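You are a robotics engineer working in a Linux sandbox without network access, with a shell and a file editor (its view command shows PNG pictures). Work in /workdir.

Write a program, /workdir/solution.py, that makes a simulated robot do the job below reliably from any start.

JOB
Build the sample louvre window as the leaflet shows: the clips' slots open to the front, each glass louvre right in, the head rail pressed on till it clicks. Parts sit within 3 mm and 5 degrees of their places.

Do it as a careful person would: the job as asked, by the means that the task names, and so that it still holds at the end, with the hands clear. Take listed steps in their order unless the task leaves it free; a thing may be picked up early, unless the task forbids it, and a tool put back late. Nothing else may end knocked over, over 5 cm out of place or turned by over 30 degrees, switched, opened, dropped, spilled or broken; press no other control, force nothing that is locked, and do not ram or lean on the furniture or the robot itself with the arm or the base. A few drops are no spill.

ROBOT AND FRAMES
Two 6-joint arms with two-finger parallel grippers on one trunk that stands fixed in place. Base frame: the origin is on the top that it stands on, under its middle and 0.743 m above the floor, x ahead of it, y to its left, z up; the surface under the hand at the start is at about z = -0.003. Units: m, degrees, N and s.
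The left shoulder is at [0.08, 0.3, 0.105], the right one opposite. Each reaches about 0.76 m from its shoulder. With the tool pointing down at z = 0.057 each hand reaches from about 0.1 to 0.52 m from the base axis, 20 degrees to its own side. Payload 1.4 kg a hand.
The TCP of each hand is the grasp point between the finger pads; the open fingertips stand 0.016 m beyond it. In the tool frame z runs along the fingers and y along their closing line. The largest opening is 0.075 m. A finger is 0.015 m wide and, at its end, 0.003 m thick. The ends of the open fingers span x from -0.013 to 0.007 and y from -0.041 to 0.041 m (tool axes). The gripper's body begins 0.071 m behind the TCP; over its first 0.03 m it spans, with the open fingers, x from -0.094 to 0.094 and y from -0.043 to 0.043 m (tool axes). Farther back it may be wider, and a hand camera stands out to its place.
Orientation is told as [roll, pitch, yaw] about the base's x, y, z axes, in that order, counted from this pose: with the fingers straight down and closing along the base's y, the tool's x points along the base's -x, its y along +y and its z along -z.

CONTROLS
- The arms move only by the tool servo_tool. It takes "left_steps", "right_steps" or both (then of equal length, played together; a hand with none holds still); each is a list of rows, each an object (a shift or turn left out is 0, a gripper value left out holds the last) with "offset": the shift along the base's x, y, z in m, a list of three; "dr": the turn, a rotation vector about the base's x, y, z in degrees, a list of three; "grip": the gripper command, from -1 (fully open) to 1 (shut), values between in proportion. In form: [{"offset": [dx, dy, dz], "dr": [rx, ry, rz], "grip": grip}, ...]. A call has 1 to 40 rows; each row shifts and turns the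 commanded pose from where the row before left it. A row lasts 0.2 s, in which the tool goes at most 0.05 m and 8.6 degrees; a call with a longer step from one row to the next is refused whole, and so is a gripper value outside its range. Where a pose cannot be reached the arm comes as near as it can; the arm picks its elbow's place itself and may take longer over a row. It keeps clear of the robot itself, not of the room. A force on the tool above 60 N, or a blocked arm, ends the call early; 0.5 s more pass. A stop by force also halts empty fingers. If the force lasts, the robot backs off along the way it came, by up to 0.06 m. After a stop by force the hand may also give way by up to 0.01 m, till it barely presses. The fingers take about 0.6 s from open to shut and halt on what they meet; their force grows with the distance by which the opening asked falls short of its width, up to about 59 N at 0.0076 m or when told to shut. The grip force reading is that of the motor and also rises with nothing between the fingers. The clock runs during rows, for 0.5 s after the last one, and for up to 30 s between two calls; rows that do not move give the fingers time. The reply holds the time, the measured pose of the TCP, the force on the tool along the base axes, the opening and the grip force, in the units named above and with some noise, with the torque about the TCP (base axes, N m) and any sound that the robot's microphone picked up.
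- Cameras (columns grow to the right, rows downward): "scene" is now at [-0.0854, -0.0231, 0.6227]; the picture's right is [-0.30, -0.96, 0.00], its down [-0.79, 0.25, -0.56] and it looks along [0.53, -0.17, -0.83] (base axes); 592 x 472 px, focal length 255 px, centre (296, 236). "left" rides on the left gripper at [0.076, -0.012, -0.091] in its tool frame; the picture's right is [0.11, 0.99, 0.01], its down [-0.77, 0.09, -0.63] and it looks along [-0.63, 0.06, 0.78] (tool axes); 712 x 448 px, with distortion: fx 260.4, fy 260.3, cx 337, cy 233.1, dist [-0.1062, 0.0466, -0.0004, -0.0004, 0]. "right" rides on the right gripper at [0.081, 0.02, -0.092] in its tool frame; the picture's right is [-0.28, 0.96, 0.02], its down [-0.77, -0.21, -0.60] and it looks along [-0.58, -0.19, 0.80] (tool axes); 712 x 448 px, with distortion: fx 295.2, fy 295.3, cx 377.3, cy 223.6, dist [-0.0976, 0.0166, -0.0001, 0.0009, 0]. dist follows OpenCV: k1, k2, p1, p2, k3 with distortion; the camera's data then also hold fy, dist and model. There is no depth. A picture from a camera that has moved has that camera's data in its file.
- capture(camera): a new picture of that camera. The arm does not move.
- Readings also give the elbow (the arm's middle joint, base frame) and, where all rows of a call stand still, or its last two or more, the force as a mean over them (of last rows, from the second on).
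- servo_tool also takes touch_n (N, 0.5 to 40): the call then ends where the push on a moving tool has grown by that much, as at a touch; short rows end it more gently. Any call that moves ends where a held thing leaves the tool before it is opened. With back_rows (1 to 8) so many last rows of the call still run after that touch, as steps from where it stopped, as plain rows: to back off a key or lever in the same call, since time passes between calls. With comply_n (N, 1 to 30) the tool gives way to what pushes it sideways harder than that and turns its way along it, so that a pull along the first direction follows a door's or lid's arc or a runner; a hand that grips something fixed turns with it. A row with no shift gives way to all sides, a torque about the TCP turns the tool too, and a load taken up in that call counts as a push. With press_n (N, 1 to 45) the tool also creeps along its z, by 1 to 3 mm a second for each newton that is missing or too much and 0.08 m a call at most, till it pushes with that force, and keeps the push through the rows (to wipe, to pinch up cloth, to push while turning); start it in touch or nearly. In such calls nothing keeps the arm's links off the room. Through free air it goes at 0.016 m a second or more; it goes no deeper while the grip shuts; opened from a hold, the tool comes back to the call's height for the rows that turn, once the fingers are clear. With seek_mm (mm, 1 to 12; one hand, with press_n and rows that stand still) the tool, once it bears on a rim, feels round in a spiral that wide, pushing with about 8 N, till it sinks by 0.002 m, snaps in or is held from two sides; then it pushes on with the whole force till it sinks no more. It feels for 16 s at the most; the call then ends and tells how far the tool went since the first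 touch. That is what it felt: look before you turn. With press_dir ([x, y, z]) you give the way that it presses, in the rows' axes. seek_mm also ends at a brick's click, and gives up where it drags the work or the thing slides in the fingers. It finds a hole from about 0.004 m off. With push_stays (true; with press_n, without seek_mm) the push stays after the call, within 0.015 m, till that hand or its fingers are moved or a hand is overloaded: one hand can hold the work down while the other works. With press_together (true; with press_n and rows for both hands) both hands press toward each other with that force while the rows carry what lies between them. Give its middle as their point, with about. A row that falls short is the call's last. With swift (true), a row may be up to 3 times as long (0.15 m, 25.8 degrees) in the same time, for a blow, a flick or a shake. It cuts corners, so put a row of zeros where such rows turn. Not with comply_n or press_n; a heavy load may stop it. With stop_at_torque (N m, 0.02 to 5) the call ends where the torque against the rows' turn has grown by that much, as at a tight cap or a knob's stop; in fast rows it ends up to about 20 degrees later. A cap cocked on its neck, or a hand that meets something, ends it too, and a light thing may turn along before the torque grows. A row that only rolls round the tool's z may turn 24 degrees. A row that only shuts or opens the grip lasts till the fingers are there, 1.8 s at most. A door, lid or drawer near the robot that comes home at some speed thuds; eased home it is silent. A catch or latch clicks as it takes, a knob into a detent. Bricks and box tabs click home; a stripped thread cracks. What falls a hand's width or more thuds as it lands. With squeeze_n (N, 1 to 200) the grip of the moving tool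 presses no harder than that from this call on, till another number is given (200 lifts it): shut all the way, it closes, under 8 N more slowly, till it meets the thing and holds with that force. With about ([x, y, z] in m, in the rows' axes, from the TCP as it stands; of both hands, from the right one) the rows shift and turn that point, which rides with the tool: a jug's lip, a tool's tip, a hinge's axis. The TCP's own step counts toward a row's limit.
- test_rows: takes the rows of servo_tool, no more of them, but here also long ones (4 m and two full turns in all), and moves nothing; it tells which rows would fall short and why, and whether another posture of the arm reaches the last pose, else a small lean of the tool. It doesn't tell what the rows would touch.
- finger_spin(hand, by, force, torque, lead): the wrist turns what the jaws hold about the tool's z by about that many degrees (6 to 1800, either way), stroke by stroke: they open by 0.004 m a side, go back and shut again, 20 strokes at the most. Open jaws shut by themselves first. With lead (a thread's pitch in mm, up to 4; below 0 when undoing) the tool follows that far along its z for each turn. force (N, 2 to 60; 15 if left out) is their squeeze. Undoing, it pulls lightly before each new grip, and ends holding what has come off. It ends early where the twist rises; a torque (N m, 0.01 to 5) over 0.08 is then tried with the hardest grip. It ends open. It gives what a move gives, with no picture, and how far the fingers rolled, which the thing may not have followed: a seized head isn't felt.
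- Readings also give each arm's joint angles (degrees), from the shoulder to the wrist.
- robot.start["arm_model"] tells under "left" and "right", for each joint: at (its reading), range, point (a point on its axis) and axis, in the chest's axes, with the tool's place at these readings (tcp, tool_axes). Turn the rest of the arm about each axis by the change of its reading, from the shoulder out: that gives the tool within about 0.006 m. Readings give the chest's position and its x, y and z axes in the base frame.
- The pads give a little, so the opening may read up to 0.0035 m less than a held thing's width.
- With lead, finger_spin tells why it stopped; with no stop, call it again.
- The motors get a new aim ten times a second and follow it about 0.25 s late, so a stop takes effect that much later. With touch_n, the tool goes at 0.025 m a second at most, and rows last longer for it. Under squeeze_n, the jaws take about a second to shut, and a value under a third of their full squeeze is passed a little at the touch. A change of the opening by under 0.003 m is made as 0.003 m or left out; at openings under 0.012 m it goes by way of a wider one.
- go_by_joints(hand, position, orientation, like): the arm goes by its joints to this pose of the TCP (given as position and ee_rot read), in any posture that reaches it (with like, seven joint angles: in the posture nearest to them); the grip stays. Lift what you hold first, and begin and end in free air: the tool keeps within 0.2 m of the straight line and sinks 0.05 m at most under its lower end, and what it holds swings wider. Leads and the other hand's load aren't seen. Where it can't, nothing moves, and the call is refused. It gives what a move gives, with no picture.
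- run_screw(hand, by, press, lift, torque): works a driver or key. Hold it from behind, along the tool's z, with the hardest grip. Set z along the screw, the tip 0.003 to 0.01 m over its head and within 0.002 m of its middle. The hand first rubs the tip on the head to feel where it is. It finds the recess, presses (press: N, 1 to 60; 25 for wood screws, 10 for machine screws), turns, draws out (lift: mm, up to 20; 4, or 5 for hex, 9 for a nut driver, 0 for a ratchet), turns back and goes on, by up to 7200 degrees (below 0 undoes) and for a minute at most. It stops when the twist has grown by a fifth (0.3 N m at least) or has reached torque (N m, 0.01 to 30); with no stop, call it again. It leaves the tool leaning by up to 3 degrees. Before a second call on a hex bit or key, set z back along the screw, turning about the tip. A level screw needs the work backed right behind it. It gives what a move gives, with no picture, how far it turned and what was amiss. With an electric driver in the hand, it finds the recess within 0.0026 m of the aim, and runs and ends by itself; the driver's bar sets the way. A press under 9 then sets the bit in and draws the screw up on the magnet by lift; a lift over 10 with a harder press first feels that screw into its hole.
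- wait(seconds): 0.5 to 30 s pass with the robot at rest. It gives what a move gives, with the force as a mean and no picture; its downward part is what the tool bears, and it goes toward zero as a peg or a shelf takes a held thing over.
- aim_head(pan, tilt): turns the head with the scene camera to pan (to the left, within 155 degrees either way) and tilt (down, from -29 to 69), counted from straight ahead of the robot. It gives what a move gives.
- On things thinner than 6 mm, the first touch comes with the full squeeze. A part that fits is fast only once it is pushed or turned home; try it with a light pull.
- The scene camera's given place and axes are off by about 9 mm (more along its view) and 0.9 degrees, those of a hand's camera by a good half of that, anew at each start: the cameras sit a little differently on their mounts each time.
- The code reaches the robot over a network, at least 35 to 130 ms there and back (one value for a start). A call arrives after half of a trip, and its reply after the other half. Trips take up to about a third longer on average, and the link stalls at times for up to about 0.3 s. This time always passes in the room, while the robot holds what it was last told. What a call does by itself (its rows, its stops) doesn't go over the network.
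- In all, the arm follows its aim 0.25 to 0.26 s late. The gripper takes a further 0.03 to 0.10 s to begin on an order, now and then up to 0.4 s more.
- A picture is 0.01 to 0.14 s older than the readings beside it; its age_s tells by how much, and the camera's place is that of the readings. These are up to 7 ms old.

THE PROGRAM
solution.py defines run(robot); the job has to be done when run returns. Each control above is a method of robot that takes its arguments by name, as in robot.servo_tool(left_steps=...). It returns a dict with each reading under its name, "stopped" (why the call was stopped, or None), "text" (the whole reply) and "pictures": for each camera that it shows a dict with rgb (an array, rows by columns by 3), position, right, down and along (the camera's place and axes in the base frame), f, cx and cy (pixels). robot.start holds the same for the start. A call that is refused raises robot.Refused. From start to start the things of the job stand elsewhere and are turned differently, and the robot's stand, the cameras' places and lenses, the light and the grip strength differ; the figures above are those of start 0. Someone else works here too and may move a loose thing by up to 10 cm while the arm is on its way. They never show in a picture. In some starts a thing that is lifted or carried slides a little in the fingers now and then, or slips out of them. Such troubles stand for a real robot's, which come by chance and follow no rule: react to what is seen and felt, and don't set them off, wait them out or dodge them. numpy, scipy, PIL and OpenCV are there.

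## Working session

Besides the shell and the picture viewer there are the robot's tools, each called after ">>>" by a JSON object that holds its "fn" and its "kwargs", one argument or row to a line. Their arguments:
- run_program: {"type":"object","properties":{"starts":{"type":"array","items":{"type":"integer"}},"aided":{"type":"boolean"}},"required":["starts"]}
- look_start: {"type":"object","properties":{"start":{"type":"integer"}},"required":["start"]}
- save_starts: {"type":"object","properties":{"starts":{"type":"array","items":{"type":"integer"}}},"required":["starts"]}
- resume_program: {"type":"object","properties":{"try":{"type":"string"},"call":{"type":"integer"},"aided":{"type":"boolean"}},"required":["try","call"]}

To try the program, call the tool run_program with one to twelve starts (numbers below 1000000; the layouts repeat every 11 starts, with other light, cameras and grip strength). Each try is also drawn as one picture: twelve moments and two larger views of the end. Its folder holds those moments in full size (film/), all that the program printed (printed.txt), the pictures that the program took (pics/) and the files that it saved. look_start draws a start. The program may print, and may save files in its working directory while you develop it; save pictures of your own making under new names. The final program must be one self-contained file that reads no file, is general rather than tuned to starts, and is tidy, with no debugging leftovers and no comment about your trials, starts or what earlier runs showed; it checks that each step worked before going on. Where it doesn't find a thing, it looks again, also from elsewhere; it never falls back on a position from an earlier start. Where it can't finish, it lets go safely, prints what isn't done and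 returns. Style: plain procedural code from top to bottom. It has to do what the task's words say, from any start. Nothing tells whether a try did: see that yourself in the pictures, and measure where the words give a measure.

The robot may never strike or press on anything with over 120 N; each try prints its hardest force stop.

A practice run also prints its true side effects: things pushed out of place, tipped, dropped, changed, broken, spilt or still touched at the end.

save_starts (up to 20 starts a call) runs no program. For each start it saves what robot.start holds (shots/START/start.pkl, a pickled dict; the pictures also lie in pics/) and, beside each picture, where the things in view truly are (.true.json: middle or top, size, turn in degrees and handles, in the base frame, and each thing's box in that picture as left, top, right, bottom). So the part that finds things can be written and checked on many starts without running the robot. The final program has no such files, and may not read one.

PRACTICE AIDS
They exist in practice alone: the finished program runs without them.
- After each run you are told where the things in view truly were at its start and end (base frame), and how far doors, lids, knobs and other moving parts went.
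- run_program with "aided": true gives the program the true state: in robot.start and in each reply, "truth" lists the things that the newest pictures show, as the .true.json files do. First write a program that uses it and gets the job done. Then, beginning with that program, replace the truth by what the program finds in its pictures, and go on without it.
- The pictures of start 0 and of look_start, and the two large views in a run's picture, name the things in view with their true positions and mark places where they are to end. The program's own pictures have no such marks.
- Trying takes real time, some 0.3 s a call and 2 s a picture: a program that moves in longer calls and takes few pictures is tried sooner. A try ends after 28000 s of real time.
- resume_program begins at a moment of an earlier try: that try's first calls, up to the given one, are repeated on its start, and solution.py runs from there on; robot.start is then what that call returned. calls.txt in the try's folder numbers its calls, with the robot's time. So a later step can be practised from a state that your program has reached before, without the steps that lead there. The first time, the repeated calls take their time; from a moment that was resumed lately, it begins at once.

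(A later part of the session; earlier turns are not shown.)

```bash
cd /workdir && cat src/e.py
```

```text
# ------------------------------------------------------------------ finding the things


class Trouble(Exception):
    """A step that can't be done."""


def of_kind(*kinds):
    return [t for t in W.things if any(t.kind is kind for kind in kinds)]


def middle(thing):
    return apply(place(thing), thing.kind.middle * size(thing))


def raise_arms():
    for arm in W.arms:
        x, y, _ = tool(arm)[:3, 3] - arm.shoulder
        glide(arm, *[aloft(arm, np.degrees(np.arctan2(y, x)), np.hypot(x, y), height, tilt)
                     for height, tilt in ((160, 8), (240, 28), (360, 52))])
        rest(arm)


def tones(shot, thing, points):
    """The picture's logarithmic colours at points of a thing, and which of them are in view."""
    m, lens = relative(shot, thing, W.x), camera(shot)
    at = pixels(shot, apply(m, points))
    seen = (in_picture(shot, at) & ~behind_boxes(thing.kind.boxes[:2], points, inv(m)[:3, 3])
            & ~covered(apply(place(thing), points * size()), lens[:3, 3], thing))
    tone = cv2.remap(shot.tone, np.float32([at]), None, cv2.INTER_LINEAR, borderMode=cv2.BORDER_REPLICATE)
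    return 2 * np.log(tone[0]), seen


def read_letter(shot, clip):
    """The kind of a clip by the letter on its top, or None if that can't be read."""
    points, fits = grid(np.arange(3.5, 14, 0.5), np.arange(-6, 6.6, 0.5), 20), []
    tone, seen = tones(shot, clip, points)
    level = np.c_[points[:, :2], np.ones(len(points))]
    ink = level @ np.linalg.lstsq(level, tone[:, 1], rcond=None)[0] - tone[:, 1]
    blur = 0.4 + 0.5 * norm(camera(shot)[:3, 3] - middle(clip)) / shot.lens[0, 0]
    for kind in (LEFT_CLIP, RIGHT_CLIP):
        stroke = np.linspace(kind.letter[:-1], kind.letter[1:], 15).reshape(-1, 2)
        fits.append(max(
            np.corrcoef(ink, np.exp(-(cdist(points[:, :2] + d, stroke).min(1) / blur) ** 2 / 2))[0, 1]
            for d in grid((-0.7, 0, 0.7), (-0.7, 0, 0.7))) if seen.all() and ink.std() > 0.02 else 0)
    note("letter", np.round(fits, 2))  # dev
    if max(fits) > 0.72 and abs(fits[0] - fits[1]) > 0.17:
        return (LEFT_CLIP, RIGHT_CLIP)[np.argmax(fits)]
    return None


def nose_evidence(shot):
    """Above zero if the sill's nose is on the side where the estimate has it."""
    evidence = 0
    for side in (-1, 1):
        rows = [tones(shot, W.frame, grid(range(-90, 91, 6), side * y, z))
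                for y, z in ((28, 19), (38, 16), (10, 32))]
        seen = np.all([row[1] for row in rows], 0)
        if seen.sum() > 8:
            nose, base, sill = (np.median(row[0][seen] @ (1, -1, 0)) for row in rows)
            evidence -= side * (np.clip((nose - base) / max(sill - base, 0.1), 0, 1) - 0.5)
    note("nose", round(evidence, 2))  # dev
    return evidence


def adopt(shot, kind, at, sigmas):
    """Adds a thing that was found, if its edges bear it out."""
    thing = new_thing(kind, None, at, sigmas)
    if observe(shot, thing) and (kind is not CLIP or read_letter(shot, thing)):
        return thing
    W.things.pop()
    W.x, W.cov = W.x[:-6], W.cov[:-6, :-6]
    return None


def find_big_things():
    """Finds the frame, the louvres' stand and the rail from the head; returns hints of clips."""
    for pan, tilt in ((-15, 55), (0, 45), (-30, 45), (15, 60)):
        W.robot.aim_head(pan=pan, tilt=tilt)
        shot = take(None)
        for kind in (FRAME, FULL_STAND, RAIL):
            for rate, at in [] if of_kind(kind) else find(shot, kind):
                if rate > 0.25 and adopt(shot, kind, at, loose(12, 3)):
                    break
        if len(W.things) == 3:
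            W.frame, W.stand, W.rail = (of_kind(kind)[0] for kind in (FRAME, FULL_STAND, RAIL))
            return shot
    raise Trouble("the frame, the louvres and the head rail were not all found")


def find_leaflet(views):
    """Adds the leaflet, so that the arms keep clear of it, where its print fits all these pictures."""
    points = grid(range(-204, 205, 17), 0, range(5, 300, 15))
    pattern = (box_distance(LEAFLET_INK, points) < 0) * 1.0
    pattern = (pattern - pattern.mean()) / pattern.var() / len(points)

    def standing(tries):
        return place(None) @ spin(Z, tries[:, 2], tries[:, :3] * (1, 1, 0)) @ spin(X, -30)

    def contrast(tries):
        at = apply(standing(tries), points * tries[:, 3, None, None])
        return np.mean([lookup(shot, shot.ink, pixels(shot, apply(inv(lens), at))) @ pattern
                        for shot, lens in views], 0)

    tries = W.random.uniform((150, -700, 90, 0.9), (800, -300, 200, 1.1), (30000, 4))
    for keep in (300, 200, 100, 50, 25, 10, 5, 1):
        rates = np.concatenate([contrast(part) for part in np.array_split(tries, 20)])
        best = tries[np.argsort(-rates)[:keep]]
        tries = np.r_[best, np.resize(best, (1500, 4)) + W.random.normal(0, (7, 7, 1.5, 0.015), (1500, 4))]
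    note("leaflet", round(rates.max(), 2), best[0])  # dev
    if rates.max() > 0.25:
        leaflet = new_thing(LEAFLET, None, standing(best)[0], loose(8, 2))
        leaflet.size = unknowns([0.02])[0]
        W.x[leaflet.size] = np.log(best[0, 3])


def study(shot):
    """Checks the known things in a picture of the survey and adds the clips that are new in it."""
    if shot is None or observe(shot, W.frame) is False:
        return
    for thing in W.things:
        if thing is not W.frame and thing.kind is not LEAFLET:
            observe(shot, thing)
    W.front += nose_evidence(shot)
    if len(of_kind(LEFT_CLIP, RIGHT_CLIP)) < 8:
        for rate, at in find(shot, CLIP, most=5):
            close = norm(at[:3, 3] - camera(shot)[:3, 3]) < 1.3 * shot.lens[0, 0]
            if rate > 0.3 and close and room(at[None, :3, 3], 0)[0] > 10:
                clip = adopt(shot, CLIP, at, loose(4, 4))
                if clip:
                    clip.kind = read_letter(shot, clip)


def survey():
    """Finds all things and, by seeing them from many sides, the errors of both arms."""
    raise_arms()
    shot = find_big_things()
    hints = [at[:3, 3] for rate, at in find(shot, CLIP, most=12)]
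    W.front, W.unseen, views = 0, 50, []
    for _ in range(5):
        study(look(W.left, middle(W.frame), 320, Y + Z, thing=W.frame, whim=3000))
    for x, y, dx in grid((430, 280, 600), (-540, -400), (0.3, -0.1)):
        shot = None if of_kind(LEAFLET) else look(W.left, (x, y, 100), 560, (dx, 1, 0.6), 25)
        if shot:
            study(shot)
            views.append((shot, camera(shot)))
            if len(views) > 1:
                find_leaflet(views[-2:])
    for distance in (260, 200):
        study(look(W.left, middle(W.stand), distance, thing=W.stand, whim=300))
    rest(W.left)
    for distance in (380, 380, 340, 300, 300):
        study(look(W.right, middle(W.frame), distance, cone=55, thing=W.frame, whim=3000))
    study(look(W.right, middle(W.rail), 280, thing=W.rail))
    for spot in hints[:9] + list(grid((600, 450, 150, 300, 750), (-300, -100, -450, 80), 20)):
        clips = of_kind(LEFT_CLIP, RIGHT_CLIP)
        if len(clips) < 8 and room(spot[None], 0)[0] > 10:
            study(look(W.right, spot, 220, whim=30))
    if W.front < 0:
        W.frame.pose = W.frame.pose @ spin(Z, 180)
    W.stand.kind, W.unseen = STAND, -50
    for y in STAND_SLOTS:
        new_thing(LOUVRE, W.stand, place(W.stand) @ pose(np.array([0, y, 43]) * size()), (1, 0.7, 0.3, 1, 0.2, 0.3))
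    feet = [apply(place(t), t.kind.corners * size(t) * (0.6 if t is W.rail else 1))[:, :2]
            for t in of_kind(FRAME, STAND, RAIL, LEFT_CLIP, RIGHT_CLIP, LEAFLET)]
    W.top = cv2.convexHull(np.float32(np.vstack(feet + [grid(0, (-380, 350))])))
    rest(W.right)


def views_round(spot):
    """Pictures of a place, of its surroundings and then of the whole table."""
    yield from map(take, W.arms)
    near = spot * (1, 1, 0) + grid((0, -90, 90), (0, -90, 90), 20)
    for i, point in enumerate(np.r_[near, grid((300, 500, 120, 680), (-350, -150, 50, -500, 200), 20)]):
        arm = W.left if point[1] > 50 else W.right
        if i == 2:
            rest(W.left), rest(W.right)
            yield take(None)
        yield look(arm, point, 250, cone=60, whim=60)


def turn_letter_out(clip):
    """Settles which end of a clip, whose outline is known, bears its letter. False if it is another clip."""
    for _ in range(4):
        end = place(clip)[:3, 2]
        arm = W.left if middle(clip)[1] > 50 else W.right
        for each in (arm, other_arm(arm)) if end[2] > -0.5 else ():
            shot = look(each, middle(clip), 190, end + 0.9 * Z, 35 + 25 * end[2], clip, whim=60)
            if shot:
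                if not observe(shot, clip, loose(3, 3)):
                    return False
                if read_letter(shot, clip):
                    return read_letter(shot, clip) is clip.kind
                break
        clip.pose = clip.pose @ spin(X, 180)
    clip.pose = clip.pose @ spin(X, 180)
    return place(clip)[2, 2] < -0.5


def search(thing):
    """Finds a thing again that isn't where it was thought to be."""
    note("search", thing.kind.name, middle(thing))  # dev
    kind, last = CLIP if hasattr(thing.kind, "letter") else thing.kind, place(thing)
    away = pose(-1000 * Z)
    for shot in filter(None, views_round(middle(thing))):
        if thing is not W.frame:
            observe(shot, W.frame)
        put(thing, None, away, loose(4, 4))
        found = [f for face in kind.faces[:5] for f in find(shot, kind, face) if f[0] > 0.3]
        matches = []
        for _, at in found:
            put(thing, None, at, loose(5, 4))
            fitted = fit(shot, thing, *expect(shot, thing)[:2])
            matches.append(fitted.match + 0.03 * at[2, 2] if fitted and fitted.count > 50 else 0)
        note("cands", np.round(matches, 2))  # dev
        if found and max(matches) > 0.58:
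            put(thing, None, found[np.argmax(matches)][1], loose(5, 4))
            if observe(shot, thing) and (kind is not CLIP or read_letter(shot, thing) is thing.kind
                                         or turn_letter_out(thing)):
                note("found", middle(thing), turn_of(place(thing)))  # dev
                return
        put(thing, None, last, loose(4, 4))
    raise Trouble("the " + thing.kind.name + " is not to be found")
```

```bash
cd /workdir && cat src/f.py
```

```text
# ------------------------------------------------------------------ picking and placing


def width_across(thing, grip):
    """Width of a thing between the fingers."""
    body = grid(*thing.kind.hull[-1].reshape(3, 2))
    return np.ptp(body @ grip[:3, 1]) * size()


def opening_for(thing, grip):
    return min(75, width_across(thing, grip) + 22)


def scaled(m):
    m = np.array(m)
    m[..., :3, 3] *= size()
    return m


def before(arm, m, distance=45):
    """Where the tool stands before it goes in to grip; high up, the wrist has to lean outward."""
    m = pose(Z * distance / 2) @ m @ pose(-Z * distance * 0.7)
    for _ in range(distance // 15):
        q = solve(arm, m)
        lean = np.clip(q[..., 3:4] - 82, 0, 8) * -0.8
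        m = plus(m, np.concatenate([0 * q[..., :3], apply(spin(Z, q[..., 0]), Y) * lean], -1))
    return m


def ease(arm, thing, at, grips):
    """Free space for each grip on a thing at that pose; below zero if it can't be had."""
    poses = at @ grips
    gap = np.full(len(poses), -1.0)
    i = np.flatnonzero(poses[:, 2, 2] < -0.4)
    for back in (0, 45):
        i = i[leeway(solve(arm, before(arm, poses[i], back))) > 3] if len(i) else i
    gap[i] = 20
    for back in (0, 22, 45):
        if len(i):
            free = clearance(arm, solve(arm, before(arm, poses[i], back)), opening_for(thing, grips[0]), [thing])
            gap[i] = np.minimum(gap[i], free - 2)
            i = i[gap[i] > 0]
    return gap


def check(arm, *things, sigmas=None):
    """Takes a picture with that hand and says whether all these things are where they should be."""
    shot = take(arm)
    return all([observe(shot, t, SLIP if is_arm(t.on) else loose(4, 3) if sigmas is None else sigmas)
                for t in things])


SLIP = np.array([3, 0.5, 3, 1, 6, 1])


def holds(arm, thing):
    return abs(arm.width - width_across(thing, inv(thing.pose))) < 4


def above(arm, m):
    """Where the tool takes a thing that it lifts: straight up, if it can."""
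    return pose(Z * 40) @ m if leeway(solve(arm, pose(Z * 40) @ m)) > 3 else before(arm, m)


def approach(arm, thing, grip, opening):
    """Takes the empty hand to a grip. False if there is no way or the thing isn't there."""
    send(arm, [], opening, still=0)
    if not travel(arm, solve(arm, before(arm, place(thing) @ grip))):
        return False
    if not check(arm, thing):
        search(thing)
        return False
    target = place(thing) @ grip
    glide(arm, before(arm, target, 22), target, step=12)
    settle(arm, target, 2.5, 2)
    return True


def pick(arm, thing, grip):
    """Grips a thing and lifts it. False, with the hand empty, if that fails."""
    if not approach(arm, thing, grip, opening_for(thing, grip)):
        return False
    target = place(thing) @ grip
    send(arm, [], 0, still=0)
    put(thing, arm, target @ inv(grip), (1.5, 1.5, 1.5, 1, 1.5, 1))
    thing.pose[1, 3] = inv(grip)[1, 3]
    note("picked", thing.kind.name, arm.width, minus(target, tool(arm)))  # dev
    if holds(arm, thing) and thing is not W.frame:
        glide(arm, above(arm, target), step=10)
    if holds(arm, thing) and check(arm, thing):
        note("grip", minus(inv(tool(arm)) @ place(thing), inv(grip)))  # dev
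        return True
    glide(arm, target, step=12)
    let_go(arm, thing, target @ inv(grip))
    return False


def carrying(arm, at):
    """The tool pose that brings what the hand holds to this pose."""
    return at @ inv(place(held(arm))) @ tool(arm)


def let_go(arm, thing, at):
    """Opens the hand on a thing that rests on the table, backs off and sees where it is."""
    send(arm, [], opening_for(thing, inv(thing.pose)), still=0)
    put(thing, None, at, loose(3, 3))
    glide(arm, before(arm, tool(arm), 22), before(arm, tool(arm)), step=15)
    if not check(arm, thing, sigmas=loose(8, 10)):
        search(thing)


def set_down(arm, at):
    thing = held(arm)
    if not travel(arm, solve(arm, above(arm, carrying(arm, at)))):
        raise Trouble("no way to set down the " + thing.kind.name)
    check(arm, thing)
    glide(arm, pose(Z * 3) @ carrying(arm, at), step=12)
    settle(arm, carrying(arm, at), 1.5, 1)
    let_go(arm, thing, at)


def free_spots(thing, avoid):
    """Places on the table with room for a thing, the handiest first, clear of these poses of the frame."""
    spots = grid(range(120, 640, 20), range(-560, 200, 20), 15)
    spots = spots[[cv2.pointPolygonTest(W.top, (x, y), True) > 30 for x, y, _ in spots]]
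    gap = np.minimum(room(spots, 0, [thing], thing.kind.radius + 50), box_distance(PLATES, spots))
    for at in avoid:
        gap = np.minimum(gap, box_distance(FRAME.hull * size(), apply(inv(at), spots)) - 5)
    reach = norm((spots - W.right.shoulder)[:, :2], axis=1)
    cost, chosen = norm(spots - middle(thing), axis=1) / 12 + ((reach - 380) / 25) ** 2 - gap, []
    for i in np.argsort(cost):
        if gap[i] > 38 and all(norm(spots[i, :2] - c) > 60 for c in chosen):
            chosen.append(spots[i, :2])
    return chosen[:10]


def plan_move(thing, avoid):
    """First step (arm, grip, new pose) of the regrips that lead to one of the right hand's final grips."""
    grips, finals = scaled(thing.kind.grips), final_grips(thing.kind)
    bias = np.tile(np.linspace(0, 14, len(grips)), 2) + np.repeat([6, 0], len(grips))

    def options(at):
        return np.concatenate([ease(arm, thing, at, grips) for arm in W.arms])

    now = options(place(thing))
    faces = thing.kind.faces[:1 if place(thing)[2, 2] > 0.9 else None]
    for spot in free_spots(thing, avoid) if now.max() > 0 else ():
        poses = np.concatenate([resting(thing.kind, spot, np.arange(0, 360, 20), face) for face in faces])
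        value = np.array([ease(W.right, thing, at, finals).max() for at in poses])
        if value.max() <= 0:
            continue
        twist = [abs(solve(W.right, at @ finals)[:, 5]).min() for at in poses]
        value, best = np.where(value > 0, value - np.divide(twist, 8), -np.inf), []
        table = np.array([options(at) for at in poses])
        table = np.where(table > 0, table / 2 - bias / 2 - 30, -np.inf)
        for _ in range(4):
            onward = table + value[:, None]
            value = np.maximum(value, (table + onward.max(0)).max(1))
        onward += np.where(now > 0, now - bias, -np.inf)
        if np.isfinite(onward.max()):
            i, j = np.unravel_index(onward.argmax(), onward.shape)
            return W.arms[j // len(grips)], grips[j % len(grips)], poses[i]
    return None


def shift(thing, avoid=()):
    """Sets a thing down where it is better to take. False if no hand can do that."""
    move = plan_move(thing, avoid)
    if move:
        arm, grip, at = move
        note("shift", thing.kind.name, thing.number, arm.name, middle(thing), at[:2, 3], yaw_of(at))  # dev
        if pick(arm, thing, grip):
            set_down(arm, at)
        if arm is W.left:
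            rest(arm)
    return bool(move)


def plan_rake(thing, pinch):
    """Tool poses that pull a thing toward the right shoulder as far as there is room, or None."""
    arm, ways = W.right, []
    top = apply(place(thing), thing.kind.corners * size())[:, 2].max()
    outward = spin(Z, np.degrees(np.arctan2(*(middle(thing) - arm.shoulder)[1::-1])))
    tilts, rolls = grid(range(20, 72, 3), (0, 15, -15, 30, -30) if pinch else (0, 30, -30, 60, -60)).T
    hands = outward @ spin(Y, 180 - tilts) @ spin(Z, rolls, -15 * Z)
    for x, beyond, veer in grid((-105, 105) if thing is W.rail else 0, (7, 0, -7) if pinch else 8,
                                (0, -15, 15, -30, 30, -45, 45)):
        tip = apply(place(thing), (thing.kind.middle + x * X) * size()) + apply(outward, beyond * X)
        tip[2] = top - 10 * pinch
        tips = apply(spin(Z, veer, tip) @ outward, grid(-np.arange(0, 200 if x else 100, 15), 0, 0))
        tips = tips[:3 + np.cumprod(room(tips[3:] * (1, 1, 0), 30, [thing]) > 0).sum()]
        slack = np.min([leeway(solve(arm, before(arm, pose(tip) @ hands, d))) for d in (0, 45)], 0)
        for hand in hands[slack > 3]:
            q = solve(arm, pose(tips) @ hand)
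            count = np.cumprod((leeway(q) > 3) & (clearance(arm, q, 70 * pinch, [thing]) > 4)).sum()
            if count > 2:
                merit = count + beyond - norm(tip - arm.shoulder) / 40 - abs(veer) / 30
                ways.append((merit, pose(tips[:count]) @ hand))
                break
    return max(ways, key=lambda way: way[0])[1] if ways else None


def rake(thing):
    """Pulls a thing nearer that lies too far off: pinched at its top, or else under the fingertips."""
    arm = W.right
    for pinch in (False,) if thing is W.rail else (True, False):
        way = plan_rake(thing, pinch)
        if way is None:
            continue
        way = inv(place(thing)) @ way
        note("rake", thing.kind.name, pinch, middle(thing), len(way), way[0][:3, 3], solve(arm, place(thing) @ way[0]))  # dev
        if approach(arm, thing, way[0], 70 * pinch):
            way = place(thing) @ way
            send(arm, [], 0, still=0)
            glide(arm, *(pose(Z * (0 if pinch else -22)) @ way), step=8, width=75 * pinch)
            put(thing, None, pose((way[-1] - way[0])[:3, 3] * (1 if pinch else 0.6)) @ place(thing), loose(9, 9))
            glide(arm, way[-1], before(arm, way[-1]), step=15)
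            search(thing)
        return True
    return False


def fetch(things):
    """Gets one of the things into the right hand with one of its final grips."""
    finals = final_grips(things[0].kind)
    for _ in range(10):
        gaps = np.array([ease(W.right, thing, place(thing), finals) for thing in things])
        if gaps.max() > 0:
            i, j = np.unravel_index(gaps.argmax(), gaps.shape)
            if pick(W.right, things[i], finals[j]):
                return things[i]
        else:
            things.sort(key=lambda t: norm(middle(t) - W.right.shoulder))
            if not any(map(shift, things)) and not any(map(rake, things)):
                break
    raise Trouble("can't get hold of a " + things[0].kind.name)


# ------------------------------------------------------------------ the frame


def workable(poses, grips):
    """Those of the grips with which the right hand can hold a part at all these poses in the frame."""
    grips = scaled(grips)
    slack = np.min([leeway(solve(W.right, W.site @ at @ grips)) for at in poses], 0)
    return grips[slack >= min(5, slack.max())]


def clip_at(kind, height):
    """Pose in the frame of a clip whose underside is at that nominal height."""
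    return scaled(spin(Z, 0 if kind is LEFT_CLIP else 180, (kind.side * CLIP_X, 0, height + CLIP_HEIGHT / 2)))


def leaning(kind, lean, gap, height):
    """Pose in the frame of a clip that leans on a corner of its foot, so far off the channel's corner."""
    corner = np.array([-17, -12 * kind.side, -20]) * size()
    tilt = pose(corner + (gap, kind.side * gap, height), (8 * kind.side * lean, -11 * lean, 0))
    return clip_at(kind, JAMB_TOP) @ tilt @ pose(-corner)


def final_grips(kind):
    """Across the part's width, with the hand leaning toward the right shoulder once it is in the frame."""
    if kind is RAIL:
        grips = workable([spin(Z, 180, Z * (JAMB_TOP * size() + 35))], spin(Y, [156, 150, 144, 138], Z * 17))
        return np.r_[grips, spin(Z, 180) @ grips]
    turn, x = (180, 13) if kind is LEFT_CLIP else (0, 4)
    return workable([leaning(kind, lean, 2, 22) for lean in (0, 1)],
                    spin(Z, turn, (x, 0, 12)) @ spin(Y, np.arange(154, 130, -4)))


def frame_way():
    """Poses through which to slide the frame: in line with the right arm, its front to the left one."""
    start, ways = place(W.frame), []
    rim = np.r_[grid(range(-145, 146, 29), (-55, 0, 55), 10), grid((-125, 125), 0, (100, 200))] * size()
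    small = of_kind(LEFT_CLIP, RIGHT_CLIP, RAIL)
    share = np.linspace(0, 1, 25)[:, None]
    for bearing, reach, dx, dy in grid(range(18, 39, 4), (330, 345, 360), (0, -40, 40), (0, 40, 80)):
        goal = resting(FRAME, apply(spin(Z, bearing, W.right.shoulder), X * reach)[:2], bearing + 180)
        way = pose(np.sin(share * np.pi) * (dx, dy, 0)) @ plus(start, share * minus(goal, start))
        points = apply(way, rim).reshape(-1, 3)
        gap = np.minimum(room(points, 0, small + [W.frame]), box_distance(PLATES, points)).min()
        front = room(apply(goal, rim), 0, small + [W.frame], 130).min()
        swept = [t for t in small if box_distance(FRAME.hull * size(), apply(
            inv(way) @ place(t), t.kind.points[::10] * size()).reshape(-1, 3)).min() < 4]
        cost = 3 * max(0, 20 - gap) - front / 7 + 8 * len(swept) + abs(bearing - 29) / 2 + (abs(dx) + dy) / 20
        ways.append((cost, way, swept))
    return min(ways, key=lambda w: w[0])[1:]


def turn_frame():
    """Clears the way and slides the frame, held by a jamb, to where both hands can work on it."""
    way, swept = frame_way()
    W.site = way[-1]
    note("way", way[-1][:2, 3], yaw_of(way[0]), yaw_of(way[-1]), len(swept))  # dev
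    for thing in swept:
        if thing is not W.rail:
            shift(thing, way)
    arm, frame = W.right, W.frame
    grips = scaled([spin(Z, yaw, (side * JAMB_X, 0, JAMB_TOP - 36)) @ spin(Y, 180 + tilt) for tilt, side, yaw
                    in grid((0, -12, 12, -24, 24, -36, 36, -50), (-1, 1), (0, 180, 90, 270))])
    for _ in range(4):
        free = ease(arm, frame, place(frame), grips) > 0
        fine = [ok & (leeway(q) > 4) & (clearance(arm, q, 30, [frame]) > 8)
                for ok, q in zip(free, (solve(arm, way @ grip) for grip in grips))]
        reached = np.cumprod(fine, 1).sum(1)
        note("drag", reached)  # dev
        if reached.max() > 1 and pick(arm, frame, grips[reached.argmax()]):
            grip = inv(way[0]) @ tool(arm)
            glide(arm, *(way[1:reached.max()] @ grip), step=12)
            let_go(arm, frame, way[reached.max() - 1])
            way = way[reached.max() - 1:]
            if len(way) == 1:
                return
    raise Trouble("the frame can't be turned toward the hands")
```

```bash
cd /workdir && cat src/g.py; echo -------; cat dev/t4.py; echo -------; cat dev/t5.py; echo ------; cat dev/wrap.py; cat dev/mk.sh dev/o.sh dev/ed.py
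```

```text
# ------------------------------------------------------------------ building

NUDGE = np.array([3, 3, 0.3, 0.6, 0.1, 1])
SEATED = np.array([0.3, 0.3, 0.3, 0.5, 0.5, 0.7])


def spare(kind):
    return [t for t in of_kind(kind) if t.on is not W.frame]


def watch(arm, point, distance, side):
    """Takes that hand to where it sees a point of the frame from one of the frame's sides."""
    at = place(W.frame)
    return look(arm, apply(at, np.multiply(point, size())), distance, at[:3, :3] @ side, 35, W.frame)


def measure(part):
    """Sees with both hands where the frame and the held part are. False if the part is gone."""
    arm, frame_seen, part_seen = part.on, [], []
    for each in (arm, other_arm(arm)):
        shot = take(each)
        frame_seen.append(observe(shot, W.frame, NUDGE))
        part_seen.append(observe(shot, part, SLIP))
    return holds(arm, part) and any(part_seen) and any(frame_seen)


def offset(part, at):
    """Shift and turn of a part against a pose in the frame, in that pose's axes."""
    return minus(inv(place(W.frame) @ at) @ place(part), np.eye(4))


def enter_channel(clip):
    """Dips a corner of the clip's foot into the channel, slides it to the walls and stands the clip up."""
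    arm = W.right

    def at(lean, gap, height):
        return carrying(arm, place(W.frame) @ leaning(clip.kind, lean, gap, height))

    if not travel(arm, solve(arm, at(0.7, 2, 25))):
        return False
    watch(W.left, (clip.kind.side * CLIP_X, 0, 170), 240, (0, -1, 0.5))
    for _ in range(4):
        if not measure(clip):
            return False
        glide(arm, at(1, 2, 9), step=6)
        if not measure(clip):
            return False
        settle(arm, at(1, 2, 5), 0.8)
        glide(arm, at(1, 2, -10), at(1, 2, -10), at(1, -1.5, -10), at(0, -1.5, -11), at(0, 0, -16),
              step=2, keep_lag=True, still=2)
        if not measure(clip):
            return False
        miss = offset(clip, clip_at(clip.kind, JAMB_TOP))
        note("entered", miss)  # dev
        if miss[2] < -6 and norm(miss[:2]) < 3.5:
            return True
        glide(arm, pose(Z * 12) @ tool(arm), at(0.7, 2, 20), step=4)
    return False


def fit_clip(kind, level):
    arm, height = W.right, SILL_TOP + level * CLIP_HEIGHT
    clip = fetch(spare(kind))
    if not enter_channel(clip):
        raise Trouble("a clip doesn't go into its channel")
    way = carrying(arm, place(W.frame) @ [clip_at(kind, h) for h in range(JAMB_TOP - 24, height, -5)])
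    free = clearance(arm, solve(arm, way), 60, [clip])
    glide(arm, *way[:max(2, np.cumprod(free > 5).sum())], step=6, width=arm.width + 16, still=2)
    put(clip, W.frame, place(W.frame) @ clip_at(kind, height), SEATED)
    glide(arm, way[0], before(arm, pose(Z * 25) @ way[0], 30), step=15)
    shot = take(W.left)
    note("seated", observe(shot, W.frame, NUDGE), observe(shot, clip), offset(clip, clip_at(kind, height)))  # dev
    rest(W.left)


def louvre_at(level):
    end = (0, 13.9, SILL_TOP + level * CLIP_HEIGHT + 5.7)
    return scaled(spin(X, 90 - SLOT_SLOPE, end) @ pose(Z * 35))


def take_louvre():
    arm, grips = W.left, scaled(LOUVRE.grips)
    for _ in range(4):
        louvres = spare(LOUVRE)
        gaps = np.array([ease(arm, t, place(t), grips) for t in louvres])
        i, j = np.unravel_index(np.minimum(gaps, 5).argmax(), gaps.shape)
        if gaps.max() > 0 and pick(arm, louvres[i], grips[j]):
            return louvres[i]
    raise Trouble("can't get hold of a louvre")


def enter_slots(louvre, seat):
    """Leads one corner of the louvre up into the mouth of its slot and to its side, then the other."""
    arm, corner = W.left, np.array([97.7, 0, -35]) * size()

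    def skewed(out, lead, gap, up, twist):
        turn = np.degrees(np.array([0, lead, -twist]) / (2 * corner[0]))
        skew = pose(corner + (-gap, up, out * size()), turn) @ pose(-corner)
        return carrying(arm, place(W.frame) @ seat @ skew)

    if not travel(arm, solve(arm, skewed(80, 14, 2.5, 0, 0))):
        return False
    watch(W.right, seat[:3, 3] / size() - 20 * Y, 250, (0, -0.2, 1))
    for _ in range(4):
        settle(arm, skewed(75, 14, 2.5, -2.5, 0), 3, 2)
        if not measure(louvre):
            return False
        glide(arm, skewed(62, 14, 2.5, -2.5, 0), step=4, keep_lag=True)
        if not measure(louvre):
            return False
        settle(arm, skewed(57, 14, 2.5, -2.5, 0), 1)
        way = ((44, 14, 2.5, -2.5, 0), (44, 14, 2.5, 4, 0), (37, 16, 2.5, 3, 0), (37, 16, -2, 0, -2.5),
               (37, 7, -2, 0, -2.5), (37, 7, -2, 0, 2.5), (32, 0, -1, 0, 1.5))
        glide(arm, *[skewed(*w) for w in np.repeat(way, 2, 0)], step=2, keep_lag=True)
        if not measure(louvre):
            return False
        miss = offset(louvre, seat)
        note("entered", miss)  # dev
        if miss[2] + 1.7 * abs(miss[4]) < 39 * size():
            return True
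        glide(arm, skewed(60, 0, 0, 0, 0), skewed(75, 14, 2.5, -2.5, 0), step=3, keep_lag=True)
    return False


def fit_louvre(level):
    arm, seat, louvre = W.left, louvre_at(level), take_louvre()
    face_outward(louvre, seat)
    if not enter_slots(louvre, seat):
        raise Trouble("a louvre doesn't go into its slots")
    glide(arm, carrying(arm, place(W.frame) @ seat @ pose(-3 * Z)), step=3, keep_lag=True)
    note("home", measure(louvre), offset(louvre, seat))  # dev
    at = tool(arm)
    put(louvre, W.frame, place(W.frame) @ seat, (0.7, 0.5, 0.7, 1.5, 0.3, 0.3))
    glide(arm, at, step=5, width=26)
    glide(arm, at @ pose(-55 * Z), step=12)
    shot = take(W.right)
    note("seated", observe(shot, W.frame, NUDGE), observe(shot, louvre), offset(louvre, seat))  # dev
    rest(arm)


def fit_rail():
    arm, rail = W.right, fetch([W.rail])
    seat = spin(Z, 180, Z * JAMB_TOP * size())
    face_outward(rail, seat)

    def at(height):
        return carrying(arm, place(W.frame) @ seat @ pose(Z * height))

    if not travel(arm, solve(arm, at(35))):
        raise Trouble("no way to the top of the frame")
    watch(W.left, (0, 0, 190), 260, (0, -1, 0.3))
    settle(arm, at(30), 3, 1)
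    note(measure(rail), offset(rail, seat), angles(arm, arm.command) - arm.q)  # dev
    glide(arm, at(18), step=4, keep_lag=True)
    note(measure(rail), offset(rail, seat))  # dev
    settle(arm, at(14), 0.8)
    glide(arm, at(-4), step=2, keep_lag=True)
    note(measure(rail), offset(rail, seat))  # dev


def face_outward(part, seat):
    """Of the two ways round that a held part fits its seat, takes the easier one for the arm."""
    ways = part.pose @ spin(Z, [0, 180])
    part.pose = ways[leeway(solve(part.on, place(W.frame) @ seat @ inv(ways))).argmax()]
-------

def run(robot):
    begin(robot);survey();checkpoint('survey')
    turn_frame();checkpoint('frame')
    for level in range(4):
        fit_clip(LEFT_CLIP,level);checkpoint(f'L{level}');fit_clip(RIGHT_CLIP,level);checkpoint(f'R{level}')
        fit_louvre(level);checkpoint(f'G{level}')
    fit_rail();checkpoint('rail')
-------

def run(robot):
    global trace
    trace=lambda *a:0
    restore(robot,'/workdir/runs/022_start43/ck_L0.pkl')
    arm=W.right;clip=fetch(spare(RIGHT_CLIP));mouth=clip_at(clip.kind, JAMB_TOP)
    corner = np.array([-17, -12, -20]) * size()
    def at(lean, gap, height, pull=0):
        return carrying(arm, place(W.frame) @ pose(X*pull) @ leaning(clip.kind, lean, gap, height))
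    def where():return apply(inv(place(W.frame)@mouth)@place(clip),corner)-corner
    def see():
        s=take(W.left);observe(s,W.frame,NUDGE);observe(s,clip,SLIP)
    travel(arm, solve(arm, at(0.7, 2, 25)))
    watch(W.left, (clip.kind.side * CLIP_X, 0, 170), 240, (0, -1, 0.5));measure(clip)
    for i,(p,e) in enumerate(((0,0),(3,0),(3,1.5),(3,-1.5),(6,0),(6,1.5),(6,-1.5),(9,0),(9,1.5),(9,-1.5))):
        glide(arm, *[at(0,0,12), at(1, 2, 18), at(1, 2+e, 8)][0 if i else 2:],step=5);see();o=[p,e]
        settle(arm, at(1, 2+e, 5), 0.8);o+=[where()]
        lag=minus(arm.command, order(arm, arm.q))
        for w in((1,2+e,-3),(1,2+e,-10,p/3),(1,-1.5+e,-10,p),(0,-1.5+e,-11,p),(0,0,-16)):
            send(arm,line(arm.command,plus(order(arm,solve(arm,at(*w))),lag),2,2),still=0);o+=[where()]
        see();note(*[np.round(x,1) for x in o],offset(clip,mouth)[:3].round(1),place(W.frame)[:2,3].round(1))
------


# ---- dev wrapper
import sys as _sys, pickle as _pk, time as _tm, traceback as _tb
np.set_printoptions(precision=2,suppress=True,linewidth=170)
class _Log:
    def __init__(s,r):
        s.r=r;s.start=r.start;s.Refused=r.Refused;s.log=[('start',{},s.slim(r.start))]
    def slim(s,r):
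        r=dict(r)
        if r.get('pictures'):r['pictures']={k:{a:b for a,b in v.items() if a!='rgb'} for k,v in r['pictures'].items()}
        return r
    def __getattr__(s,n):
        def f(**k):
            r=getattr(s.r,n)(**k);s.log.append((n,k,s.slim(r)))
            x=[str(r[a])[:150] if a in('stopped','heard') else a for a in r if r[a] is not None and (a in('stopped','heard') or len(a)>24 and 'allow a turn' not in a)]
            if x:print('  !!',len(s.log)-1,x)
            return r
        return f
_run=run
_out=[]
def print(*a):
    _out.append(' '.join(str(x) for x in a))
def run(robot):
    if 'fake' in type(robot).__dict__:return _run(robot)
    L=_Log(robot);t=_tm.process_time();t1=_tm.time()
    try:_run(L)
    except Exception:print(_tb.format_exc())
    finally:
        print('cpu',round(_tm.process_time()-t),'real',round(_tm.time()-t1),'calls',len(L.log))
        open('out.txt','w').write('\n'.join(_out)+'\n');_pk.dump(L.log,open('log.pkl','wb'))
def trace(shot,t,f,su):
    print('   #%d %s %s%d m%.2f n%d s%.0f'%(len(W.robot.log)-1,shot.arm.name[0] if shot.arm else 's',t.kind.name[:7],t.number,f.match,f.count,su))
def note(*a):print('  @%d'%(len(W.robot.log)-1),*a)
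_KINDS={k.name:k for k in(FRAME,CLIP,LEFT_CLIP,RIGHT_CLIP,LOUVRE,RAIL,STAND,FULL_STAND,LEAFLET)}
class _P(_pk.Pickler):
    def persistent_id(s,o):return 'robot' if o is W.robot else o.name if isinstance(o,SimpleNamespace) and hasattr(o,'boxes') else None
def checkpoint(name):
    note('CHECKPOINT',name)
    with open(f'ck_{name}.pkl','wb') as f:_P(f).dump(vars(W))
def restore(robot,f):
    u=type('U',(_pk.Unpickler,),{'persistent_load':lambda s,n:robot if n=='robot' else _KINDS[n]})(open(f,'rb'));vars(W).update(u.load())
cat src/*.py "$@" dev/wrap.py > solution.py
# brief view of the newest run(s)
n=${1:-$(ls runs | tail -1 | cut -c1-3)}
for d in runs/${n}*; do echo "== $d"; grep -v '^   #\| nose \| letter \| picked \| grip \|\^\^\|~~' $d/out.txt | sed 's/  */ /g; s/CHECKPOINT/CK/' | cut -c1-${2:-130}; done
def sub(f,*prs):
    f='/workdir/'+(f if '/' in f else f'src/{f}.py');s=open(f).read()
    for a,b in zip(prs[::2],prs[1::2]):
        assert a in s,a
        s=s.replace(a,b)
    open(f,'w').write(s)
def fn(f,*codes):
    "replace top-level functions by name (or append)"
    import re
    f=f'/workdir/src/{f}.py';s=open(f).read()
    for c in codes:
        c=c.strip('\n')+'\n';ns=[n for n in re.findall(r'^def (\w+)',c,re.M) if re.search(rf'^def {n}\(',s,re.M)]
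        pat=lambda n:rf'^def {n}\(.*\n(?:(?:[ ].*)?\n)*?(?=\n*(?:^\S|\Z))'
        for n in ns[1:]:s=re.sub('\n\n'+pat(n),'',s,count=1,flags=re.M)
        s=re.sub(pat(ns[0]),lambda m:c,s,count=1,flags=re.M) if ns else s+'\n\n'+c
    open(f,'w').write(s)
```

View /workdir/start0/pics/000_scene.png

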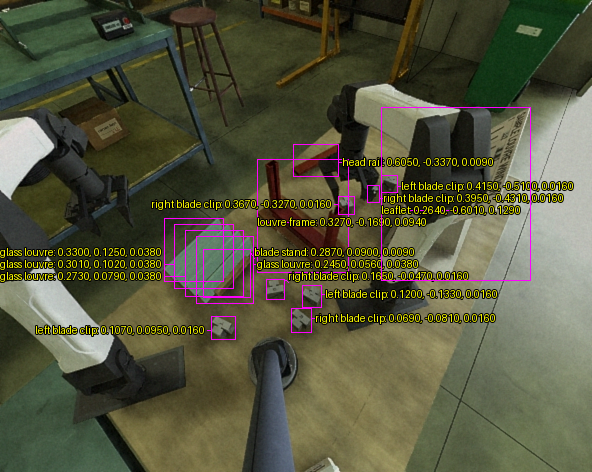

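```bash
cd /workdir && ls . dev runs | head -120 && cat dev/env.py dev/sim.py && cat shots/0/pics/000_scene.true.json 2>/dev/null | head -c 2500
```

```text
.:
dev
log.pkl
out.txt
pics
runs
shots
solution.py
src
start0

dev:
a.png
b.png
base0.py
c.png
ed.py
env.py
fake.py
k1.py
k2.py
k3.py
k4.py
lay.py
m1.pkl
m1.py
m2.py
m3.py
m4.py
m5.py
mk.sh
mont.py
ms.pkl
o.sh
q.py
q2.py
sim.py
sims.sh
t1.py
t2.py
t3.py
t4.py
t5.py
t6.py
top.py
tops.pkl
v1.py
v2.py
v3.py
v4.py
v5.py
v6.py
vis0.py
wrap.py

runs:
002_start1
003_start0
004_start0
004_start3
004_start9
005_start3
006_start8
007_start8
008_start0
009_start22
009_start23
009_start24
009_start25
009_start26
009_start27
009_start28
009_start29
009_start30
009_start31
009_start32
011_start22
011_start26
011_start29
011_start31
011_start32
012_start22
012_start32
013_start22
013_start32
014_start22
015_start22
016_start22
017_start22
018_start22
019_start22
020_start22
021_start33
021_start34
021_start36
021_start37
021_start43
022_start33
022_start43
023_start43
import json,time,sys
exec(open('dev/fake.py').read())
for _f in sorted(glob.glob('src/*.py')):exec(compile(open(_f).read(),_f,'exec'))
np.set_printoptions(precision=2,suppress=True,linewidth=170)
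def trace(*a):pass
def truth(s):
    D={}
    for f in glob.glob(f'shots/{s}/pics/*.true.json'):
        for t in json.load(open(f))['things']: D[(t['name'],tuple(t['centre']))]=t
    return list(D.values())
def loadpic(f):
    c=json.load(open(f[:-4]+'.json'));c['rgb']=cv2.imread(f)[:,:,::-1].copy();return c
def draw(shot,z=1,things=None,gamma=.8):
    im=cv2.resize((np.clip((shot.tone[:,:,::-1]**2-8)/255,0,1)**gamma*255).astype('u1'),None,fx=z,fy=z,interpolation=cv2.INTER_CUBIC)
    for t in W.things if things is None else things:
        m=relative(shot,t,W.x)
        for u in outline(shot,m,t.kind,in_view(shot,t,m))[0]:cv2.circle(im,tuple(np.round((u+.5)*z-.5).astype(int).tolist()),0 if z<3 else 1,(0,255,255),-1)
    return im
def tile(ims,cols):
    H=max(i.shape[0] for i in ims);w=max(i.shape[1] for i in ims);M=np.zeros((-(-len(ims)//cols)*H,cols*w,3),'u1')
    for k,i in enumerate(ims):M[k//cols*H:k//cols*H+i.shape[0],k%cols*w:k%cols*w+i.shape[1]]=i
    cv2.imwrite('dev/a.png',M)
def vs(at,tr,key,per):
    t=min([t for t in tr if key in t['name']],key=lambda t:norm(np.array(t['centre'][:2])*1e3-at[:2,3]))
    return round(norm(np.array(t['centre'][:2])*1e3-at[:2,3])),round((yaw_of(at)-t['yaw']-180*('right' in t['name'])+per/2)%per-per/2)
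_w=open('dev/wrap.py').read();import pickle as _pk;exec(_w[_w.index('def note'):])
def checkpoint(n):pass
def loosen():
    "replay that only follows the log's pictures"
    def skip(until):
        R=W.robot
        while len(R.log)<len(R.all) and R.all[len(R.log)][0] not in until:
            r=R.all[len(R.log)][2];R.log.append(0)
            for each in W.arms:moved(each,read_tool(r,each.name));each.width=r[each.name+'_width']*1e3
        if len(R.log)>=len(R.all):raise End
    def look(arm,*a,**k):
        skip(['capture']);n=W.robot.all[len(W.robot.log)][1]['camera'];return take(getattr(W,n,None))
    globals().update(look=look,rest=lambda a:0,raise_arms=lambda:skip(['aim_head']))
class Pic:
    fake=1;log=[0]
    def capture(s,camera):return {'pictures':{camera:loadpic(s.f)}}
def pic(f):
    W.robot.f=glob.glob(f)[0];n=W.robot.f[:-4].split('_')[-1];return take(getattr(W,n,None))
def crop(shot,thing,z,r,things=None,at=None):
    u=((pixels(shot,apply(relative(shot,thing,W.x),thing.kind.middle if at is None else at))+.5)*z).astype(int)
    return cv2.getRectSubPix(draw(shot,z,things,.6),(2*r,2*r),(int(u[0]),int(u[1])))
# ideal robot: planning only.  usage: sim.py layouts...   (>=100: random variation)
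exec(open('dev/env.py').read())
V=len(sys.argv)==2
def note(*a):
    if V and a[0] not in('picked','grip','entered','seated','home') :print('  ',*a)
    N[a[0]]=N.get(a[0],0)+1
def take(arm):return True
def observe(*a):return True
def holds(*a):return True
def search(t):
    if t is W.rail:
        g=W.raked;e=apply(g[0],[(113*size(),0,0),(-113*size(),0,0)]);e=e if g[1]>0 else e[::-1];d=(place(t)-g[0])[:3,3]/.6
        for i in range(20):e[0]+=d/20;e[1]=e[0]+(e[1]-e[0])/norm(e[1]-e[0])*226*size()
        put(t,None,resting(RAIL,e.mean(0)[:2],np.degrees(np.arctan2(*(e[1]-e[0])[1::-1]))),loose(1,1))
_ap=approach
def approach(arm,t,g,o):W.raked=place(t),g[0,3];return _ap(arm,t,g,o)
_send=send
def send(arm,commands,width=None,still=1,**o):
    if width is not None:W.robot.r[arm.name+'_width']=(width or 30)/1e3
    if len(commands):
        l=leeway(angles(arm,np.array(commands))).min();N['rows']=N.get('rows',0)+len(commands)
        if l<-.5:print('   LIMIT',round(l,1),[f.name for f in __import__('traceback').extract_stack()[1:-1]])
    W.heard+='click'
    return _send(arm,commands,width,still,**o)
def setup(s):
    begin(Dry(s%11));tr=truth(s%11+22);tr=tr if len(tr)==15+1 else truth(s%11);rng=np.random.default_rng(s)
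    f=[t for t in tr if 'frame' in t['name']][0];k=f['size'][0]/.29
    if s>=100:k=min(k*1.03,rng.uniform(.92,1.08))
    W.x[W.size]=np.log(k);W.x[W.table]=rng.uniform(-6,6);raise_arms();W.unseen=-50
    kinds=list(rng.permutation([LEFT_CLIP,RIGHT_CLIP]*4))
    for t in tr:
        kind={'louvre frame':FRAME,'left blade clip':LEFT_CLIP,'right blade clip':RIGHT_CLIP,'head rail':RAIL,'blade stand':STAND}.get(t['name']);p=np.array(t['centre'][:2])*1e3;yaw=t['yaw']+180*(kind is RIGHT_CLIP)
        if s>=100:
            if 'clip' in t['name']:kind=kinds.pop();yaw=rng.uniform(0,360)
            if kind is FRAME:yaw+=180*rng.integers(2)
            p+=rng.normal(0,3,2)
        if kind:new_thing(kind,None,resting(kind,p,yaw),loose(1,1))
        if t['name']=='leaflet':
            k=t['size'][0]/.421;l=new_thing(LEAFLET,None,place(None)@spin(Z,yaw,(*p,0))@spin(X,-30,(0,-95.5*k,0)),loose(1,1));l.size=unknowns([.02])[0];W.x[l.size]=np.log(k)
    W.frame,W.stand,W.rail=(of_kind(k)[0] for k in(FRAME,STAND,RAIL));W.front=1
    src=open('src/e.py').read();exec('if 1:\n'+src[src.index('    if W.front < 0'):].split('\n\n\n')[0],globals())
def job():
    turn_frame()
    for level in range(4):
        fit_clip(LEFT_CLIP,level);fit_clip(RIGHT_CLIP,level);fit_louvre(level);N['level']=level+1
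    fit_rail()
if __name__=='__main__':
  for s in map(int,sys.argv[1:]):
    N={};t0=time.time();setup(s)
    try:job();r='ok'
    except Trouble as e:r=e
    print(s,r,{k:v for k,v in N.items() if k in('level','shift','drag','rake','rows')},round(time.time()-t0),'s',flush=True)
{"time_s": 0.0, "things": [{"name": "louvre frame", "centre": [0.327, -0.169, 0.094], "size": [0.279, 0.106, 0.194], "yaw": -153.0, "tilt": 0, "foot_top_z": [-0.003, 0.191], "box": [257, 159, 348, 272]}, {"name": "left blade clip", "centre": [0.518, -0.406, 0.016], "size": [0.033, 0.042, 0.038], "yaw": -76.0, "tilt": 0, "foot_top_z": [-0.003, 0.035]}, {"name": "right blade clip", "centre": [0.069, -0.081, 0.016], "size": [0.033, 0.042, 0.038], "yaw": 124.0, "tilt": 0, "foot_top_z": [-0.003, 0.035], "box": [291, 308, 311, 332]}, {"name": "glass louvre", "centre": [0.33, 0.125, 0.038], "size": [0.188, 0.067, 0.006], "yaw": 129.0, "tilt": 90, "foot_top_z": [0.004, 0.072], "box": [164, 218, 223, 281]}, {"name": "left blade clip", "centre": [0.12, -0.133, 0.016], "size": [0.033, 0.042, 0.038], "yaw": 130.0, "tilt": 0, "foot_top_z": [-0.003, 0.035], "box": [302, 285, 321, 307]}, {"name": "right blade clip", "centre": [0.395, -0.431, 0.016], "size": [0.033, 0.042, 0.038], "yaw": -87.0, "tilt": 0, "foot_top_z": [-0.003, 0.035], "box": [367, 185, 379, 202]}, {"name": "glass louvre", "centre": [0.301, 0.102, 0.038], "size": [0.188, 0.067, 0.006], "yaw": 129.0, "tilt": 90, "foot_top_z": [0.004, 0.072], "box": [174, 224, 233, 288]}, {"name": "left blade clip", "centre": [0.107, 0.095, 0.016], "size": [0.033, 0.042, 0.038], "yaw": -42.0, "tilt": 0, "foot_top_z": [-0.003, 0.035], "box": [211, 316, 235, 339]}, {"name": "right blade clip", "centre": [0.165, -0.047, 0.016], "size": [0.033, 0.042, 0.038], "yaw":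 -6.0, "tilt": 0, "foot_top_z": [-0.003, 0.035], "box": [266, 279, 284, 299]}, {"name": "glass louvre", "centre": [0.273, 0.079, 0.038], "size": [0.188, 0.067, 0.006], "yaw": 129.0, "tilt": 90, "foot_top_z": [0.004, 0.072], "box": [185, 230, 243, 296]}, {"name": "left blade clip", "centre": [0.415, -0.51, 0.016], "size": [0.033, 0.042, 0.038], "yaw": 135.0, "tilt": 0, "foot_top_z": [-0.003, 0.035], "box": [381, 175, 397, 192]}, {"name": "right blade clip", "centre": [0.367, -0.327, 0.016], "size": [0.033, 0.042, 0.038], "yaw": 93.0, "tilt": 0, "foot_top_z": [-0.003, 0.035], "box": [338, 196, 354, 214]}, {"name": "glass louvre", "centre": [0.245, 0.056, 0.038], "size": [0.188, 0.067, 0.006], "yaw": 129.0, "tilt": 90, "foot_top_z": [0.004, 0.072], "box": [196, 236, 253, 303]}, {"name": "head rail", "centre": [0.605, -0.337, 0.009], "size": [0.241, 0.035, 0.025], "yaw": 111.0, "tilt": 0, "foot_top_z": [-0.003, 0.021], "box": [293, 144, 338, 176]}, {"name": "blade stand"
```

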